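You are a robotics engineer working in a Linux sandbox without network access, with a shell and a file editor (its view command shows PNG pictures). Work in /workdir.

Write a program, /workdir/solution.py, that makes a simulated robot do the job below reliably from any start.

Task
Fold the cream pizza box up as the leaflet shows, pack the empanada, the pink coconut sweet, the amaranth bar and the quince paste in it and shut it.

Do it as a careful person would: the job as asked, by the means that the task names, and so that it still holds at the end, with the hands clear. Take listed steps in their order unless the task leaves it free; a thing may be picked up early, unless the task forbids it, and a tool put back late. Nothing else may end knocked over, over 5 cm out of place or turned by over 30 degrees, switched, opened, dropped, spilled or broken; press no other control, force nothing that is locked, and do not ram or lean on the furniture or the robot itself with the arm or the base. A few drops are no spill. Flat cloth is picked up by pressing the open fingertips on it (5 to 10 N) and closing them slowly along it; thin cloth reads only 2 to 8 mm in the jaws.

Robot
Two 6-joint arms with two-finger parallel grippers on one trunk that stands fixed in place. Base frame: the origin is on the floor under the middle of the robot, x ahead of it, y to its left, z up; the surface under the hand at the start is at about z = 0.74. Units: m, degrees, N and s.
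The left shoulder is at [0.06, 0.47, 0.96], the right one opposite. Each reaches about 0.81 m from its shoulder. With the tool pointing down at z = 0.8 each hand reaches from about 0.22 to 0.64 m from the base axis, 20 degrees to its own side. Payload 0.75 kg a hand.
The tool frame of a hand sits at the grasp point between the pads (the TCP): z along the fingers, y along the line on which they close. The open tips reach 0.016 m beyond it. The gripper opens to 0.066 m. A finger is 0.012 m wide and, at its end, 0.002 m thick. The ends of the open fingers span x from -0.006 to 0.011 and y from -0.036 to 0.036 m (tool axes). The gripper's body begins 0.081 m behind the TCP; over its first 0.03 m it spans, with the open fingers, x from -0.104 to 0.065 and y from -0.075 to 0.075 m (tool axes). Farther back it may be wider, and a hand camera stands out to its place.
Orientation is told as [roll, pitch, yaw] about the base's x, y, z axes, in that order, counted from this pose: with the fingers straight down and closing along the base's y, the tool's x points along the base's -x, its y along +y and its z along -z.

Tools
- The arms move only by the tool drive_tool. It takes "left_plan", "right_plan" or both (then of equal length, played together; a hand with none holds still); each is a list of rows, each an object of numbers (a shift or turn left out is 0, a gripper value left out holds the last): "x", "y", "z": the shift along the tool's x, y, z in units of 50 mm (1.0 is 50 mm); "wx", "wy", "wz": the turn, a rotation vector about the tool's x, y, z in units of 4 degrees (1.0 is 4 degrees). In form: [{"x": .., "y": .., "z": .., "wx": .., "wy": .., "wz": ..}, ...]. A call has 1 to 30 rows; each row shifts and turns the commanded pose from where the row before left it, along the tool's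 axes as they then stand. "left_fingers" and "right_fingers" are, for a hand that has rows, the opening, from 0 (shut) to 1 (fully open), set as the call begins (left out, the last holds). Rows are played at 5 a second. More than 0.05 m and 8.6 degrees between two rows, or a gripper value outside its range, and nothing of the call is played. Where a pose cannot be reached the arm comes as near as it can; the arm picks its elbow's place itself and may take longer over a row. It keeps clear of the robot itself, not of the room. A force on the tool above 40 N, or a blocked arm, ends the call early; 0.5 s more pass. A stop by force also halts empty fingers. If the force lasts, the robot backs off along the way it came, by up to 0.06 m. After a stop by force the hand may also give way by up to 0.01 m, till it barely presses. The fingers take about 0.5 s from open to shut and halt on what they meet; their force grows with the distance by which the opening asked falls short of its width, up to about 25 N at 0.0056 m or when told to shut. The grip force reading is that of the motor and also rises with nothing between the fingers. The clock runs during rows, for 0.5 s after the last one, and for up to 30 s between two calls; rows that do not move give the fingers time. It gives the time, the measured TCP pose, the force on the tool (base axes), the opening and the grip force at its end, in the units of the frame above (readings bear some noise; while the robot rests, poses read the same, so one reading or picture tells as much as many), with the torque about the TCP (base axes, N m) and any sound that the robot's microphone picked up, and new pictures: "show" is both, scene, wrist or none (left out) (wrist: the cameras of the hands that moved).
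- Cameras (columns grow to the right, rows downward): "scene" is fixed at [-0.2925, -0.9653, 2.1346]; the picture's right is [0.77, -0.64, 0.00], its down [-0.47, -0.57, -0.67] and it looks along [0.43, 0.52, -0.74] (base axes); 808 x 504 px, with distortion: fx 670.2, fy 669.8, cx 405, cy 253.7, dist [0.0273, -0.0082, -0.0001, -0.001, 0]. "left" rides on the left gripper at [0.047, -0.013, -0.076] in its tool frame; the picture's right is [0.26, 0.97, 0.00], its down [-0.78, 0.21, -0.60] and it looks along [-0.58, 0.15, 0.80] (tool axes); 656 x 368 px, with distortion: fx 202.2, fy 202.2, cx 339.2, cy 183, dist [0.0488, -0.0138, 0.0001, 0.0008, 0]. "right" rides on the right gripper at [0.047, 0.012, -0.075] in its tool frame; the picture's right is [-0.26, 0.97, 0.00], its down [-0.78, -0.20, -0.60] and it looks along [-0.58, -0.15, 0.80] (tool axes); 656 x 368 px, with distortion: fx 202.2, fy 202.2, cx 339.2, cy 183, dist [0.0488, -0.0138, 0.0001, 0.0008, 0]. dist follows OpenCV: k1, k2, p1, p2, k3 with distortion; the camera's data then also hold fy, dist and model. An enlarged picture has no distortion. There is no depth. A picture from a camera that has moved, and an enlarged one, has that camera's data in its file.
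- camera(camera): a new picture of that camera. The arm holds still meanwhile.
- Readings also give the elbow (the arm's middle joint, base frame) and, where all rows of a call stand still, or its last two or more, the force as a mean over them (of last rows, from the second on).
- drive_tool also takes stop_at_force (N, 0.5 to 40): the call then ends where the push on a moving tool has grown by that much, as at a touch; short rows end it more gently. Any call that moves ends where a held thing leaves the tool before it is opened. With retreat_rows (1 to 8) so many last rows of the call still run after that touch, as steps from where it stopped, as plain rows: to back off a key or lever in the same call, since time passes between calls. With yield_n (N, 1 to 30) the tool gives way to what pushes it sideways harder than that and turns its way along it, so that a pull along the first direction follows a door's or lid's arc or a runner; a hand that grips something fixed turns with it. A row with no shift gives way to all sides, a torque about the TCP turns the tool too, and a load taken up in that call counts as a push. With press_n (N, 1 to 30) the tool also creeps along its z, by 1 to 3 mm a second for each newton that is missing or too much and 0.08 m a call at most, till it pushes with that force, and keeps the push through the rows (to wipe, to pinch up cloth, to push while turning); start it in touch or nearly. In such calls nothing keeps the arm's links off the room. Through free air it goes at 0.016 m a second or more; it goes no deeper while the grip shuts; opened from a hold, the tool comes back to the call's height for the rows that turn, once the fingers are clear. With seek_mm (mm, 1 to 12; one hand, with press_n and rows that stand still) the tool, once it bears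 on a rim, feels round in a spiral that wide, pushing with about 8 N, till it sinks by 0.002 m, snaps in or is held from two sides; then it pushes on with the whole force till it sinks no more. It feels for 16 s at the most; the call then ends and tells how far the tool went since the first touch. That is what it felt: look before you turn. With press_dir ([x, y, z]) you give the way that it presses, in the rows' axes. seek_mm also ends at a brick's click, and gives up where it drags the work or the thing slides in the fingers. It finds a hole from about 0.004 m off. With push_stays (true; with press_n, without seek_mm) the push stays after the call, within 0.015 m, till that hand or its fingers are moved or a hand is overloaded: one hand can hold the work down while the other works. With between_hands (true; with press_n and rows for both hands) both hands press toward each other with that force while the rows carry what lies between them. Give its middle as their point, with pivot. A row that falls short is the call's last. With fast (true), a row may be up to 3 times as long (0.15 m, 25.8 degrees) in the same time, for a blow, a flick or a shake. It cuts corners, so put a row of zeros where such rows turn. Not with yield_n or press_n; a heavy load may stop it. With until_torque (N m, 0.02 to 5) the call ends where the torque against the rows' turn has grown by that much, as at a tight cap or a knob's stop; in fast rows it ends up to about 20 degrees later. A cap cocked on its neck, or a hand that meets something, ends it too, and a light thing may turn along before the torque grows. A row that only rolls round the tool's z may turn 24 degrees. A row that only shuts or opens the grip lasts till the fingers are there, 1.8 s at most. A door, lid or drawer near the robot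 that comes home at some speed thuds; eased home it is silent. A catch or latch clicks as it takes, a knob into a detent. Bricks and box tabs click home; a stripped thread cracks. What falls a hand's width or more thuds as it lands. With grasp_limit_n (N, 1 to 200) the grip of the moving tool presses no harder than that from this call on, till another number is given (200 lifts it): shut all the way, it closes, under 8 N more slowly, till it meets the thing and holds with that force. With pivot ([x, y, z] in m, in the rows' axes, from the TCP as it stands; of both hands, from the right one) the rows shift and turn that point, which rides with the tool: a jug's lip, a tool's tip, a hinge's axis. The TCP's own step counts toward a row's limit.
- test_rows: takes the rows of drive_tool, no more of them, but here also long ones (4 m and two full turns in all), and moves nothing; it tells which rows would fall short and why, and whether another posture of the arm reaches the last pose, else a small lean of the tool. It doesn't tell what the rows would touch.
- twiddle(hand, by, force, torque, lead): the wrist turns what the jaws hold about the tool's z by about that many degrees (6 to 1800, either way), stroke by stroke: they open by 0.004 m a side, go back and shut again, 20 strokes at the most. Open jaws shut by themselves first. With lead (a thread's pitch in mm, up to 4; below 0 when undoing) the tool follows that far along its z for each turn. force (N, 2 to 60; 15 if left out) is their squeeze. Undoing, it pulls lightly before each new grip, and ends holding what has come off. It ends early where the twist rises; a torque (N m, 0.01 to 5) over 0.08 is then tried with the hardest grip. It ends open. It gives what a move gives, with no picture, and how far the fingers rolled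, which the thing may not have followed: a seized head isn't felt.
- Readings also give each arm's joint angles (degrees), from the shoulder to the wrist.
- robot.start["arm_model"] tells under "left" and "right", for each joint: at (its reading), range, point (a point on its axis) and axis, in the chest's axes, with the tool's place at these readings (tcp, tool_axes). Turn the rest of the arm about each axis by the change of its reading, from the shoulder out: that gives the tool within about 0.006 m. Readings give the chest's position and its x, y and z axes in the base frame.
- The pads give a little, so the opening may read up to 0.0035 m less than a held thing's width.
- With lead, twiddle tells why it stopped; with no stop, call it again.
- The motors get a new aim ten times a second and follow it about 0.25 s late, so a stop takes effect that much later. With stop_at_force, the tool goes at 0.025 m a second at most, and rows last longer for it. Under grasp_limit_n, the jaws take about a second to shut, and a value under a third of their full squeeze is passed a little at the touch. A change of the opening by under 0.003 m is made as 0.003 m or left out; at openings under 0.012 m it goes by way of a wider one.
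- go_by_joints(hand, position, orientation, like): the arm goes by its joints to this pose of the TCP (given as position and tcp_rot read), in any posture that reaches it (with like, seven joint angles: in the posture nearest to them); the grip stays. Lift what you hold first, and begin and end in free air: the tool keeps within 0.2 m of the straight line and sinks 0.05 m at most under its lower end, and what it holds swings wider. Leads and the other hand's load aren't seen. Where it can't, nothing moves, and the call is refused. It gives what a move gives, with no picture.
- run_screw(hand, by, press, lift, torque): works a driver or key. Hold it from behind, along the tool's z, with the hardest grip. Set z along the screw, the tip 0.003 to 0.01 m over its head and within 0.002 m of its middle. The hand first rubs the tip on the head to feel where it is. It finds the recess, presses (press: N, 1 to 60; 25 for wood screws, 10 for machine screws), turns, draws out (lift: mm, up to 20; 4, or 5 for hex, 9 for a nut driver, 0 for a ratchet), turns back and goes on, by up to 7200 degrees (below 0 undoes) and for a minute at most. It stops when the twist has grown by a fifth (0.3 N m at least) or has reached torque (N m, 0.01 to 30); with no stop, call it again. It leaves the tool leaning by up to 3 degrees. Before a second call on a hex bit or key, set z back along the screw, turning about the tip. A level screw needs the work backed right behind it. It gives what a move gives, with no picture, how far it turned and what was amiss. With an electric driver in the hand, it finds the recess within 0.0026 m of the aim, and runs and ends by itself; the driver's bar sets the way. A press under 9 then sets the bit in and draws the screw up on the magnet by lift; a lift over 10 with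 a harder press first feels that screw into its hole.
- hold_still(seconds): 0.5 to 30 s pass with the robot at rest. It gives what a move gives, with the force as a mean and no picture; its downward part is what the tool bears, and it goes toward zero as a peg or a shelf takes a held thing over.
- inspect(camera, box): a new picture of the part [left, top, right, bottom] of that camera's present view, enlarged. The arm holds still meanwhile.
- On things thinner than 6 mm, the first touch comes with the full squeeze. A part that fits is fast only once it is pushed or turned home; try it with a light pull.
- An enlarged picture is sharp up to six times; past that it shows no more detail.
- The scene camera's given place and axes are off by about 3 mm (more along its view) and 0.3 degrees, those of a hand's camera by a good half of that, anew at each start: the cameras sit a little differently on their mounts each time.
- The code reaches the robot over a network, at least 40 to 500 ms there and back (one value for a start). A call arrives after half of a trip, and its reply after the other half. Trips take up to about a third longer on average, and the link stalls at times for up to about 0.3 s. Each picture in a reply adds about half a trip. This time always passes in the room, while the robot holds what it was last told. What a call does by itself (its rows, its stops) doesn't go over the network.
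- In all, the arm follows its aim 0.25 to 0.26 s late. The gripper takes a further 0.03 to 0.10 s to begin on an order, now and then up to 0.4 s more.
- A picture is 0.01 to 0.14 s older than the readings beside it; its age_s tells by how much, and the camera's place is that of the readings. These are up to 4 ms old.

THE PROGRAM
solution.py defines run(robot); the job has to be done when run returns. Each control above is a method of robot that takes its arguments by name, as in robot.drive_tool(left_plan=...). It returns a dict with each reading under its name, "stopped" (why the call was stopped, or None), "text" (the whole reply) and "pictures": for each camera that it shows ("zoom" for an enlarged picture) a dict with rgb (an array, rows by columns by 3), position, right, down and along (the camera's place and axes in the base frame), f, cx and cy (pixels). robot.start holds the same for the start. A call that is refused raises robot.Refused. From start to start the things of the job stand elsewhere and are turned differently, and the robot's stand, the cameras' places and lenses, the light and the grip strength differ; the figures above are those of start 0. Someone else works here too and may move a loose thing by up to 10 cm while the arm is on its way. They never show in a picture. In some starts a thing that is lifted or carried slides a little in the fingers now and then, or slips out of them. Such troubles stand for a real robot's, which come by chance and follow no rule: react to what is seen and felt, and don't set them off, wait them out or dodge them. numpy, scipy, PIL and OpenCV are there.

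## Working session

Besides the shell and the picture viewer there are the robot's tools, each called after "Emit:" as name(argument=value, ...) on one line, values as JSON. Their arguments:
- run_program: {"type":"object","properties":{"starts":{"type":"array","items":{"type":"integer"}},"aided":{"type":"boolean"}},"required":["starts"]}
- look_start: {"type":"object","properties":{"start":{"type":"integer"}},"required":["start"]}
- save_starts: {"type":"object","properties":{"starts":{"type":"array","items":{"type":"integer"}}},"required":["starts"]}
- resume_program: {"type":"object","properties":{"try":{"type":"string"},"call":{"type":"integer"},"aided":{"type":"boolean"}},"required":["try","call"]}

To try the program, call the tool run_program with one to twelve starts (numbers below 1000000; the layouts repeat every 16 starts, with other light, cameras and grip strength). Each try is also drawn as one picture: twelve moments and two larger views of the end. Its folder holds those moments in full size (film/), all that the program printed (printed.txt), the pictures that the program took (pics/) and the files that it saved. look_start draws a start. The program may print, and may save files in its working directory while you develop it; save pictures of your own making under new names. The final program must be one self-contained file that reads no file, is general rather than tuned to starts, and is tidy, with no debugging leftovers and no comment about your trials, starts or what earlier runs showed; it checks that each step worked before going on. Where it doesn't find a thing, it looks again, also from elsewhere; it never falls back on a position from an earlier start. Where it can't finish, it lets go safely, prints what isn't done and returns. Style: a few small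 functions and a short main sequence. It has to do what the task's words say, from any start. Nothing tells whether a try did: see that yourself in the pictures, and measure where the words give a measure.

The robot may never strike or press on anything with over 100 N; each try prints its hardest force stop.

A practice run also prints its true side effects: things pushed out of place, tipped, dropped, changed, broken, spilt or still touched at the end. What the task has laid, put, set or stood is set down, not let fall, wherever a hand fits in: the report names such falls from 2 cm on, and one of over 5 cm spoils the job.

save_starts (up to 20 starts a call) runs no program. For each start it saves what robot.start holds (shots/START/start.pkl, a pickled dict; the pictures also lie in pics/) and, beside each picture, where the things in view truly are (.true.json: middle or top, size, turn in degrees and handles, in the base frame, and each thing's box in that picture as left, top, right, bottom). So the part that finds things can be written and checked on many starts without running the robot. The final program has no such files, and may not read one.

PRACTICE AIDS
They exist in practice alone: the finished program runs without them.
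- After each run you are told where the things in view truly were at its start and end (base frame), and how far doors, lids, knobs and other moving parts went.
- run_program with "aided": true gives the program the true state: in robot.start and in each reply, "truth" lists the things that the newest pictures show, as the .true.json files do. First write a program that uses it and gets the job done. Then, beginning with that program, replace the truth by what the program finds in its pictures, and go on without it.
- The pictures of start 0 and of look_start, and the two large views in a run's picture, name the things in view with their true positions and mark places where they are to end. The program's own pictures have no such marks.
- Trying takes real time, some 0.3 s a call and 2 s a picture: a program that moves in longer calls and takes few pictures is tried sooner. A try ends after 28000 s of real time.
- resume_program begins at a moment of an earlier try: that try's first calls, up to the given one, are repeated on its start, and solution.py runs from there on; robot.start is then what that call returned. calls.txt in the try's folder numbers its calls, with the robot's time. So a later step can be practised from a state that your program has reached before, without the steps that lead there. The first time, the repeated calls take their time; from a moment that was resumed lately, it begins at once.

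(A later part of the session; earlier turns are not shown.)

```bash
cd /workdir; sed -n 1,560p solution.py
```

```text
"""Fold the pizza box as its leaflet shows, pack the four sweets in it and shut it.

Lengths are in mm and angles in degrees. A place on the box is (u, v, z): u across it, v from the
front wall toward the lid, z up from the table. The hand cameras first calibrate the arms on the flat
blank and then follow the box and its creases with a model of its panels.
"""
import re
from collections import namedtuple
from contextlib import suppress
from copy import deepcopy
from itertools import product

import cv2
import numpy as np
from scipy.optimize import least_squares
from scipy.spatial.transform import Rotation

X, Y, Z = np.eye(3)
DOWN = np.diag([-1.0, 1.0, -1.0])
TIP = np.array([3.0, 0.0, 16.0])
TABLE = 740.0


class Mishap(Exception):
    """A step did not work out."""


def require(condition, otherwise):
    if not condition:
        raise Mishap(otherwise)


# ---------------------------------------------------------------- poses

def pose(p=(0, 0, 0), R=np.eye(3)):
    T = np.eye(4)
    T[:3, :3], T[:3, 3] = R, p
    return T


def turn(axis, angle=1.0):
    return cv2.Rodrigues(np.radians(np.asarray(axis, float) * angle))[0]


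def about(point, axis, angle):
    R = turn(axis, angle)
    return pose(point - R @ point, R)


def rotation(R):
    return np.degrees(Rotation.from_matrix(R).as_rotvec())


def twist(x):
    return pose(x[:3], turn(x[3:6]))


def untwist(T):
    return np.r_[T[:3, 3], rotation(T[:3, :3])]


def inv(T):
    return pose(-T[:3, :3].T @ T[:3, 3], T[:3, :3].T)


def apply(T, points):
    return np.asarray(points) @ T[:3, :3].T + T[:3, 3]


def blend(A, B, share):
    return A @ twist(share * untwist(inv(A) @ B))


def gap(A, B):
    """Distance and angle between two poses."""
    return np.linalg.norm(untwist(inv(A) @ B).reshape(2, 3), axis=1)


def up(T, height):
    return pose([0, 0, height]) @ T


def on_table(x, y, yaw=0.0):
    return pose([x, y, TABLE], turn(Z, yaw))


def heading(T):
    return np.degrees(np.arctan2(T[1, 0], T[0, 0]))


def cs(angle):
    return np.array([np.cos(np.radians(angle)), np.sin(np.radians(angle))])


def bearing(d):
    return np.degrees(np.arctan2(d[1], d[0]))


def unit(v):
    return v / np.maximum(np.linalg.norm(v, axis=-1, keepdims=True), 1e-9)


# ---------------------------------------------------------------- arms

class Arm:
    """One arm, with its calibration. Poses are where the tool truly is, not where it is read."""

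    FRICTION = np.array([0.14, 0.47, 0.47, 0.14, 0.24, 0.15])
    FRICTION_PER_NM = np.array([0, 0.085, 0, 0, 0, 0])
    SAG = np.array([0, -0.1, -0.1, 0, 0, 0])
    SAG_PER_NM = np.array([0, -0.17, -0.05, -0.3, -0.1, 0])
    GIVE_PER_NM = np.array([0.6, 0.23, 0.25, 1.5, 1.0, 1.5])

    def __init__(self, robot, hand):
        self.robot, self.hand, self.other = robot, hand, None
        self.side = 1 if hand == 'left' else -1
        model, chest = robot.start['arm_model'][hand], np.array(robot.start['chest position'])
        self.used = [i for i, (low, high) in enumerate(model['range']) if high > low]
        self.q0, self.axes = np.array(model['at'])[self.used], unit(np.array(model['axis'])[self.used])
        self.low, self.high = np.array(model['range'])[self.used].T
        self.pivots = 1000 * (np.array(model['point'])[self.used] + chest)
        self.tool = pose(1000 * (model['tcp'] + chest), Rotation.from_matrix(np.array(model['tool_axes']).T).as_matrix())
        self.offsets, self.base, self.mount, self.calibrated = np.zeros(6), np.eye(4), np.eye(4), False
        self.gains = np.ones(3)
        self.read(robot.start)
        self.aim, self.sent, self.holding, self.way, self.heard = self.q, None, False, np.zeros(6), ''

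    def chain(self, q):
        """The tool's pose, and each joint's place and axis."""
        T, pivots, axes = np.eye(4), [], []
        for pivot, axis, angle in zip(self.pivots, self.axes, q - self.q0):
            pivots.append(apply(T, pivot))
            axes.append(T[:3, :3] @ axis)
            T = T @ about(pivot, axis, angle)
        return T @ self.tool, np.array(pivots), np.array(axes)

    def fk(self, q):
        return self.chain(q)[0]

    def jacobian(self, q):
        T, pivots, axes = self.chain(q)
        return T, np.vstack([np.cross(axes, T[:3, 3] - pivots).T / 1000, axes.T])

    def ik(self, goal, q):
        for _ in range(40):
            T, J = self.jacobian(q)
            error = np.r_[(goal[:3, 3] - T[:3, 3]) / 1000, np.radians(rotation(goal[:3, :3] @ T[:3, :3].T))]
            if np.abs(error).max() < 1e-6:
                break
            step = np.degrees(np.linalg.solve(J.T @ J + 1e-6 * np.eye(6), J.T @ error))
            q = np.clip(q + step * min(1, 17 / np.abs(step).max()), self.low, self.high)
        return q

    def true(self, q):
        return self.base @ self.fk(q + self.offsets)

    def joints(self, T, near=None):
        """Joint readings for a pose, by default in the usual elbow-up posture."""
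        if near is None:
            toward = bearing(T[:2, 3] - self.pivots[1, :2])
            spin = (self.side * (heading(-T) - toward) + 180) % 360 - 180
            near = np.array([-self.side * toward, 30, 70, 0, 80, spin])
        q = self.ik(inv(self.base) @ T, near + self.offsets) - self.offsets
        require(gap(self.true(q), T)[0] < 1, f'the {self.hand} hand cannot reach there')
        return q

    @property
    def T(self):
        return self.true(self.q)

    @property
    def goal(self):
        return self.true(self.aim)

    def tip(self, finger):
        """Where the tip of the finger on the tool's +y (1) or -y (-1) side is."""
        return apply(self.T, TIP + [0, finger * self.width / 2, 0])

    def read(self, reply):
        get = lambda name: np.array(reply[f'{self.hand}_{name}'])
        T = pose(1000 * get('position'), Rotation.from_euler('xyz', get('tcp_rot'), degrees=True).as_matrix() @ DOWN)
        self.q = self.ik(T, get('joint angles')[self.used])
        self.width, self.grip = 1000 * float(get('grip_width')), float(get('grasp_force'))
        self.force = np.linalg.norm(get('ft_force'))

    def call(self, control, **arguments):
        """Use one of the robot's controls; tell why it was stopped, if it was. A stop resets both hands' commands."""
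        try:
            reply = getattr(self.robot, control)(**arguments)
        except self.robot.Refused as refusal:
            self.sent = None
            raise Mishap(f'a move of the {self.hand} hand was refused') from refusal
        self.read(reply)
        self.other.read(reply)
        self.heard += ' '.join(re.findall('heard.*', reply['text']))
        stopped = reply['stopped'] or ''.join(re.findall('out of reach', reply['text']))
        if stopped:
            self.sent = self.other.sent = None
        return stopped

    def send(self, T):
        """Set the commanded pose outright."""
        like = np.zeros(7)
        like[self.used] = self.ik(T, self.q)
        angles = Rotation.from_matrix(T[:3, :3] @ DOWN).as_euler('xyz', degrees=True)
        self.sent = None
        for _ in range(4):
            if not self.call('go_by_joints', hand=self.hand, position=(T[:3, 3] / 1000).tolist(),
                             orientation=angles.tolist(), like=like.tolist()):
                self.sent = T
                return
        raise Mishap(f'the {self.hand} hand is blocked')

    def torques(self, q):
        """What the arm's own weight asks of each joint, in N m."""
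        T, pivots, axes = self.chain(q)
        centres = np.vstack([(pivots[1:5] + pivots[2:]) / 2, apply(T, [-15, 0, -110])])
        weights = np.outer([0.8, 0.4, 0.4, 0.2, 0.7], -9.81 * Z)
        return np.array([np.cross(centres - pivots[j], weights)[max(j - 1, 0):].sum(0) @ axes[j] for j in range(6)]) / 1000

    def lead(self, q, push):
        """The command that brings the soft joints to q, pushing with a force there."""
        self.way = np.clip(self.way + (q - self.aim) / 0.06, -1, 1)
        self.aim, torques = q, self.torques(q)
        ahead = self.way * (self.FRICTION + self.FRICTION_PER_NM * np.abs(torques))
        if push is not None:
            J = self.jacobian(q)[1]
            upward = np.linalg.lstsq(J.T, ahead / self.GIVE_PER_NM, rcond=None)[0][2]
            ahead = ahead + self.GIVE_PER_NM * (J[:3].T @ (push - 0.6 * upward * Z))
        return self.fk(q + ahead + self.SAG + self.SAG_PER_NM * torques)

    def move(self, path, step=25, rate=6, grip=None, limit=None, push=None, rest=0):
        """Pass through the poses in rows of at most step mm and rate degrees, then rest for some rows."""
        if self.sent is None:
            self.aim, self.way = self.q, np.zeros(6)
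            self.send(self.lead(self.q, None))
        last, aim, joints = self.goal, self.aim, []
        for goal in path if isinstance(path, list) else [path]:
            count = max(1, int(np.ceil((gap(last, goal) / [step, rate]).max() - 1e-6)))
            for i in range(count):
                aim = self.joints(blend(last, goal, (i + 1) / count), aim)
                joints.append(aim)
            last = goal
        commands = [self.sent]
        for q in joints:
            start, T = commands[-1], self.lead(q, push)
            count = int(np.ceil(max(1, *gap(start, T) / [48, 8.3])))
            commands += [blend(start, T, (i + 1) / count) for i in range(count)]
        options = {} if grip is None else {f'{self.hand}_fingers': float(np.clip(grip / 66, 0, 1))}
        if limit is not None:
            options['grasp_limit_n'] = limit
        self.play(commands[1:] + commands[-1:] * rest, options)
        if self.other.sent is self.other.holding and self.other.force < 5:
            self.sent = self.other.sent = None
            raise Mishap(f'the {self.other.hand} hand has lost its hold')

    def play(self, commands, options):
        while commands:
            batch = commands[:30]
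            steps = [untwist(inv(A) @ B) / [50, 50, 50, 4, 4, 4] for A, B in zip([self.sent] + batch, batch)]
            rows = [dict(zip(('x', 'y', 'z', 'wx', 'wy', 'wz'), step.tolist())) for step in steps]
            others = self.other.sent
            stopped = self.call('drive_tool', **{f'{self.hand}_plan': rows}, **options)
            require(not stopped or 'left the tool' in stopped, f'the {self.hand} hand was stopped')
            self.sent = batch[-1]
            if stopped:
                row = re.search(r'row (\d+)', stopped)
                batch = batch[:max(int(row[1]), 1)] if row else batch
                if others is not None:
                    self.other.send(others)
                self.send(batch[-1])
            commands = commands[len(batch):]

    def travel(self, T, height=120, **options):
        """Rise till the tool is that high over the table, cross over and come down to T."""
        if gap(self.T, self.goal)[0] > 12:
            self.sent, self.aim = None, self.q
        start, end = (up(P, max(TABLE + height - P[2, 3], 0)) for P in (self.goal, T))
        first = self.joints(start, self.aim)
        last = self.joints(end)
        if start[2, 3] > self.goal[2, 3] + 1 and options:
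            self.move(start)
        count = int(np.ceil(max(np.abs(last - first).max() / 10, 1)))
        self.move([self.true(q) for q in np.linspace(first, last, count + 1)] + [T], step=30, rate=7, **options)

    def wait(self, seconds):
        require(not self.call('hold_still', seconds=seconds), 'a hand is pressing too hard')

    def view(self):
        picture = self.robot.camera(camera=self.hand)['pictures'][self.hand]
        return View(picture, self.gains, self.T @ inv(self.fk(self.q)), self.mount)


# ---------------------------------------------------------------- pictures

WOOD = np.array([1.0, 0.77, 0.585])


def white_balance(views):
    """Gains that give the wooden table its standard colour, from pictures of it with the blank on it."""
    ground, colours = np.stack(np.meshgrid(np.arange(290, 590, 4.0), np.arange(-140, 400, 4.0), [TABLE]), -1)[:, :, 0], []
    for view in views:
        pixels = view.project(ground)
        colour, ahead = view.sample(view.raw, pixels), apply(inv(view.T), ground)[..., 2] > 25
        colours.append(colour[ahead & (view.sample(view.clear, pixels) > 0.99) & (colour.max(-1) < 245) & (colour[..., 0] > 50)])
    colours = np.vstack(colours)
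    require(len(colours) > 1000, 'the table is not seen')
    colours /= colours[:, :1]
    blue, split = colours[:, 2], np.median(colours[:, 2])
    for _ in range(8):
        split = (np.median(blue[blue < split]) + np.median(blue[blue >= split])) / 2
    return WOOD / np.median(colours[blue < split], axis=0)


class View:
    """A picture, with its camera's corrected pose and a measure of how much each pixel looks like card."""

    def __init__(self, picture, gains, correction=np.eye(4), mount=np.eye(4)):
        axes = Rotation.from_matrix(np.array([picture[k] for k in ('right', 'down', 'along')]).T).as_matrix()
        self.read = pose(1000 * np.array(picture['position']), axes)
        self.T = correction @ self.read @ mount
        self.focal = np.array([picture['f'], picture.get('fy', picture['f'])])
        self.centre = np.array([picture['cx'], picture['cy']])
        self.distortion = picture.get('dist', np.zeros(5))
        self.raw = cv2.GaussianBlur(picture['rgb'].astype(np.float32), (0, 0), 0.6)
        self.balance(gains)

    def balance(self, gains):
        self.rgb = (self.raw * gains).astype(np.float32)
        red, blue = self.rgb[..., 0], self.rgb[..., 2]
        self.card = blue - 0.5 * red
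        self.light = cv2.GaussianBlur(red, (0, 0), 4) + 20
        robot = (red < np.where(blue > 0.72 * red, 0.42, 0.3) * np.percentile(red, 95)).astype(np.uint8)
        robot = cv2.morphologyEx(robot, cv2.MORPH_OPEN, np.ones((5, 5)))
        self.clear = 1 - cv2.dilate(robot, np.ones((7, 7))).astype(np.float32)

    def project(self, points):
        local = apply(inv(self.T), points)
        x, y = np.moveaxis(local[..., :2] / np.maximum(local[..., 2:], 1), -1, 0)
        k1, k2, p1, p2 = self.distortion[:4]
        r = np.minimum(x * x + y * y, 4.5)
        scale = 1 + k1 * r + k2 * r * r
        x, y = x * scale + 2 * p1 * x * y + p2 * (r + 2 * x * x), y * scale + 2 * p2 * x * y + p1 * (r + 2 * y * y)
        return np.stack([x, y], -1) * self.focal + self.centre

    @staticmethod
    def sample(image, pixels):
        flat = np.clip(pixels, -9, 9999).reshape(-1, pixels.shape[-2], 2).astype(np.float32)
        values = cv2.remap(image, flat, None, cv2.INTER_LINEAR) if len(flat) else np.zeros(0)
        return values.reshape(pixels.shape[:-1] + image.shape[2:])


# ---------------------------------------------------------------- the box

def mirrored(half):
    return half + [(-u, v) for u, v in reversed(half)]


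def list_panels():
    """Each panel of the flat blank: its parent, a point on its crease, its outward bearing and its outline."""
    panels = {
        'floor': (None, (0, 0), 0, mirrored([(81.5, -86.5), (81.5, 86.7)])),
        'front wall': ('floor', (0, -86.5), -90, mirrored([(82.6, -135.6), (82.6, -86.5)])),
        'wall top': ('front wall', (0, -135.6), -90, mirrored([(78.7, -142.4), (78.7, -135.6)])),
        'inner wall': ('wall top', (0, -142.4), -90, mirrored(
            [(28, -190.8), (28, -193.8), (61, -193.8), (61, -190.8), (75.5, -190.8), (78.7, -142.4)])),
        'back wall': ('floor', (0, 86.7), 90, mirrored([(81.5, 86.7), (81.5, 135.6)])),
        'lid': ('back wall', (0, 135.6), 90, mirrored([(77.3, 135.6), (77.3, 299)])),
        'flap': ('lid', (0, 299), 90, mirrored([(72.3, 299), (60.9, 339.2)])),
    }
    for name, s in (('left', -1), ('right', 1)):
        out, side = 90 - 90 * s, f'{name} side'
        placed = lambda outline: [(s * u, v) for u, v in outline[::s]]
        panels[side] = ('floor', (s * 81.5, 0), out, placed([(81.5, -83.2), (130.7, -83.2), (130.7, 83.2), (81.5, 83.2)]))
        panels[f'{name} front ear'] = (side, (s * 106, -83.2), -90, placed(
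            [(84.5, -83.2), (84.5, -144.2), (118.6, -144.2), (128.7, -123.5), (128.7, -83.2)]))
        panels[f'{name} back ear'] = (side, (s * 106, 83.2), 90, placed(
            [(84.5, 83.2), (128.7, 83.2), (128.7, 119), (118.6, 138.6), (84.5, 138.6)]))
        panels[f'{name} wing'] = ('lid', (s * 77.3, 217), out, placed(
            [(77.3, 140.2), (88, 143.8), (98, 152.2), (109, 168), (118, 186), (118, 275), (77.3, 291.5)]))
    return panels


PANELS = list_panels()
NAMES = list(PANELS)
PARENTS = [NAMES.index(parent) if parent else -1 for parent, *_ in PANELS.values()]
CREASES = [(np.r_[point, 1.5], np.cross(np.r_[cs(out), 0], Z)) for _, point, out, _ in PANELS.values()]
FRONT_EARS = [i for i, name in enumerate(NAMES) if 'front ear' in name]
SLOT = np.array([(25, -84.5, 3), (64.5, -84.5, 3), (64.5, -77, 3), (25, -77, 3)])


def draw_blank():
    blank = np.full((1400, 1400), -1, np.int16)
    for i, (*_, outline) in enumerate(PANELS.values()):
        cv2.fillPoly(blank, [np.round(2 * np.array(outline) + 700).astype(np.int32)], i)
    return blank


BLANK = draw_blank()


def panel_at(points):
    """Which panel holds these points of the flat blank; -1 for none."""
    cells = np.clip(np.round(2 * points[..., :2] + 700), 0, 1399).astype(int)
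    return BLANK[cells[..., 1], cells[..., 0]]


def list_edges():
    """Short pieces of the outlines: panel, middle, half the piece, outward normal, and the crease it lies on or 0."""
    edges = []
    for i, (*_, outline) in enumerate(PANELS.values()):
        corners = np.c_[outline, np.full(len(outline), 1.5)]
        for a, b in zip(corners, np.roll(corners, -1, axis=0)):
            count, out = round(np.linalg.norm(b - a) / 11), np.cross(unit(b - a), Z)
            for k in range(count):
                middle = a + (b - a) * (k + 0.5) / count
                j = panel_at(middle + 1.2 * out)
                crease = max(i, j) if j >= 0 and PARENTS[max(i, j)] == min(i, j) else 0
                edges.append((i, middle, (b - a) / count / 2, out, crease))
    return [np.array(column) for column in zip(*edges)]


EDGES = list_edges()


OFFSETS = np.arange(-40, 40.1, 0.5)
Fit = namedtuple('Fit', 'score found spread support')


class Box:
    """What is believed about the box: its pose, each crease's angle, the doubt about that angle,
    its slack, by which it may change between two looks, which panels are being worked on and what it holds."""

    def __init__(self, T):
        self.T, self.angles, self.working, self.contents = T, np.zeros(len(NAMES)), [], set()
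        self.doubts, self.slacks = np.full(len(NAMES), 0.3), np.zeros(len(NAMES))

    def __getitem__(self, name):
        return self.angles[NAMES.index(name)]

    def copy(self):
        return deepcopy(self)

    def adopt(self, other):
        self.T, self.angles, self.doubts = on_table(*other.T[:2, 3], heading(other.T)), other.angles, other.doubts

    def expect(self, name, angle=None, doubt=10, slack=2):
        i = NAMES.index(name)
        self.angles[i], self.doubts[i], self.slacks[i] = self.angles[i] if angle is None else angle, doubt, slack

    def frames(self):
        """For each panel, the pose that takes its points from the flat blank to where they are."""
        frames = [self.T]
        for parent, crease, angle in zip(PARENTS[1:], CREASES[1:], self.angles[1:]):
            frames.append(frames[parent] @ about(*crease, angle))
        return np.array(frames)

    def depths(self, eye, rays):
        """How far each ray from the eye goes till it meets each panel."""
        depths = []
        for i, frame in enumerate(self.frames()):
            start, along = apply(inv(frame), eye), rays @ frame[:3, :3]
            depth = (1.5 - start[2]) / np.where(np.abs(along[:, 2]) < 1e-6, 1e-6, along[:, 2])
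            depths.append(np.where((depth > 0) & (panel_at(start + depth[:, None] * along) == i), depth, np.inf))
        return np.array(depths).T

    def outline(self, eye):
        """The pieces of edge seen from the eye: panel, middle, half the piece, outward direction, and
        whether card gives way to something else there (1), the reverse (-1), or only the shade changes (0)."""
        panel, middle, half, out, crease = EDGES
        frames = self.frames()[panel]
        half, out = (np.einsum('nij,nj->ni', frames[:, :3, :3], v) for v in (half, out))
        middle = np.einsum('nij,nj->ni', frames[:, :3, :3], middle) + frames[:, :3, 3]
        ray = unit(middle - eye)
        slant = -(ray * frames[:, :3, 2]).sum(1)
        facing = np.sign(slant)[:, None] * frames[:, :3, 2]
        cut = (crease == 0) & ((ray * out).sum(1) < -0.25)
        across = unit(np.cross(half, ray))
        across *= np.sign((across * (out - cut[:, None] * facing)).sum(1))[:, None]
        inset = np.where((crease > 0) & (slant > 0), 1.5 * np.tan(np.radians(self.angles[crease].clip(0, 110)) / 2), 0)
        near = middle + 1.5 * facing - inset[:, None] * out
        others = np.arange(len(NAMES)) != panel[:, None]
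        front = np.where(others, self.depths(eye, unit(near - eye)), np.inf).min(1)
        seen = front > np.linalg.norm(near - eye, axis=1) - 1
        backed = np.isfinite(np.where(others, self.depths(eye, unit(middle + 3.5 * across - eye)), np.inf).min(1))
        faces = seen & (cut | (np.abs(slant) > 0.15)) & ((crease == 0) | (self.angles[crease] > 35))
        rims = seen & cut & backed & (self.angles[panel] > 10)
        kind = np.where(cut | ~backed, 1, 0)
        return [np.concatenate([a[faces], b[rims]]) for a, b in zip(
            (panel, near, half, across, kind), (panel, middle - 1.5 * facing, half, across, -kind))]

    def motions(self, panel, points):
        """How points on the panels move per mm or degree of the pose and of each crease."""
        frames, motions = self.frames(), np.zeros((len(panel), 6 + len(NAMES), 3))
        motions[:, :3] = self.T[:3, :3].T
        motions[:, 3:6] = np.radians(np.cross(self.T[:3, :3].T, (points - self.T[:3, 3])[:, None]))
        while panel.any():
            for i in set(panel) - {0}:
                pivot, axis = apply(frames[i], CREASES[i][0]), frames[i][:3, :3] @ CREASES[i][1]
                motions[panel == i, 6 + i] = np.radians(np.cross(axis, points[panel == i] - pivot))
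            panel = np.take(PARENTS, panel).clip(0)
        return motions

    def slots(self, view):
        """A mask of the floor's slots in a picture: they look like the front ears seen edge on."""
        mask = np.zeros_like(view.clear)
        for side in (-1, 1):
            corners = view.project(apply(self.T, SLOT * [side, 1, 1]))
            cv2.fillPoly(mask, [np.round(corners.clip(-9999, 9999)).astype(np.int32)], 1)
        return mask

    def evidence(self, view):
        """For each piece of edge in view: the log odds of its lying at each offset across itself, how the
        offset changes with the pose and the angles, its panel and its kind."""
        pieces = self.outline(view.T[:3, 3])
        pixel = view.project(pieces[1])
        along = view.project(pieces[1] + pieces[2]) - pixel
        keep = (np.abs(pixel / view.rgb.shape[1::-1] - 0.5) < 0.53).all(1) & (np.linalg.norm(along, axis=1) > 1.2)
        keep &= apply(inv(view.T), pieces[1])[:, 2] > 25
        panel, middle, _, across, kind, pixel, along = (a[keep] for a in (*pieces, pixel, along))
        normal = unit(along[:, ::-1] * [1, -1])
        normal *= np.sign(((view.project(middle + across) - pixel) * normal).sum(1))[:, None]
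        spots = (pixel[:, None, None] + np.linspace(-0.8, 0.8, 5)[:, None, None] * along[:, None, None]
                 + OFFSETS[:, None] * normal[:, None, None])
        reach = 1.1 * normal[:, None, None]
        step = (view.sample(view.card, spots - reach) - view.sample(view.card, spots + reach)).mean(1)
        step /= view.sample(view.light, spots).mean(1) + 1
        step = np.where(kind[:, None] == 0, 0.6 * np.abs(step), kind[:, None] * step)
        odds = np.log(0.4 + (np.maximum(step, 0) / 0.045) ** 2) * np.where(kind == 0, 0.4, 1)[:, None]
        odds *= view.sample(view.clear, spots).min(1) > 0.99
        ears = np.isin(panel, FRONT_EARS)
        odds[ears] *= view.sample(self.slots(view), spots[ears]).max(1) == 0
        moved = view.project(middle[:, None] + 0.1 * self.motions(panel, middle)) - pixel[:, None]
        return odds, (moved * normal[:, None]).sum(2) / 0.1, panel, kind

    def track(self, views, play, blurs=(1, 0.4, 0.1)):
        """Fit the pose, which may be off by play (three shifts, three turns), and the angles to pictures."""
        doubts, change = np.r_[play, self.doubts], np.zeros(6 + len(NAMES))
        for blur in blurs:
            odds, slopes, panel, kind = (np.concatenate(a) for a in zip(*[self.evidence(view) for view in views]))
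            if len(odds) < 8:
                return Fit(-99, 0, np.diag(np.square(play)), np.zeros(len(NAMES)))
            step = scan(odds, slopes, -change, doubts, blur)
            step, weights, information = polish(odds, slopes, -change, doubts, blur, step)
            self.T, self.angles, change = self.T @ twist(step), self.angles + step[6:], change + step
        spread, at = np.linalg.inv(information), odds[np.arange(len(odds)), cell(slopes @ step)]
        self.doubts = np.sqrt(np.diag(spread))[6:]
        counted = (at != 0) & (kind != 0)
        hits, pieces = (np.bincount(panel[counted], w[counted], len(NAMES)) for w in (weights > 0.25, np.ones(len(at))))
        score = rate(odds, slopes, step[None], np.ones(len(odds)))[0] - surprise(change, doubts)
        return Fit(score, hits.sum() / (pieces.sum() + 4), spread[:6, :6], hits / (pieces + 2))

    def searched(self, view, reach, turns):
        """A copy, moved to where its silhouette best fits the card seen on the table."""
        def grid(half):
            steps = np.arange(-half, half + 1, 4.0)
            return np.stack([*np.meshgrid(steps, steps), np.zeros((len(steps),) * 2)], -1)

        eye, size = view.T[:3, 3], 400
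        ground = grid(size) + self.T[:3, 3]
```

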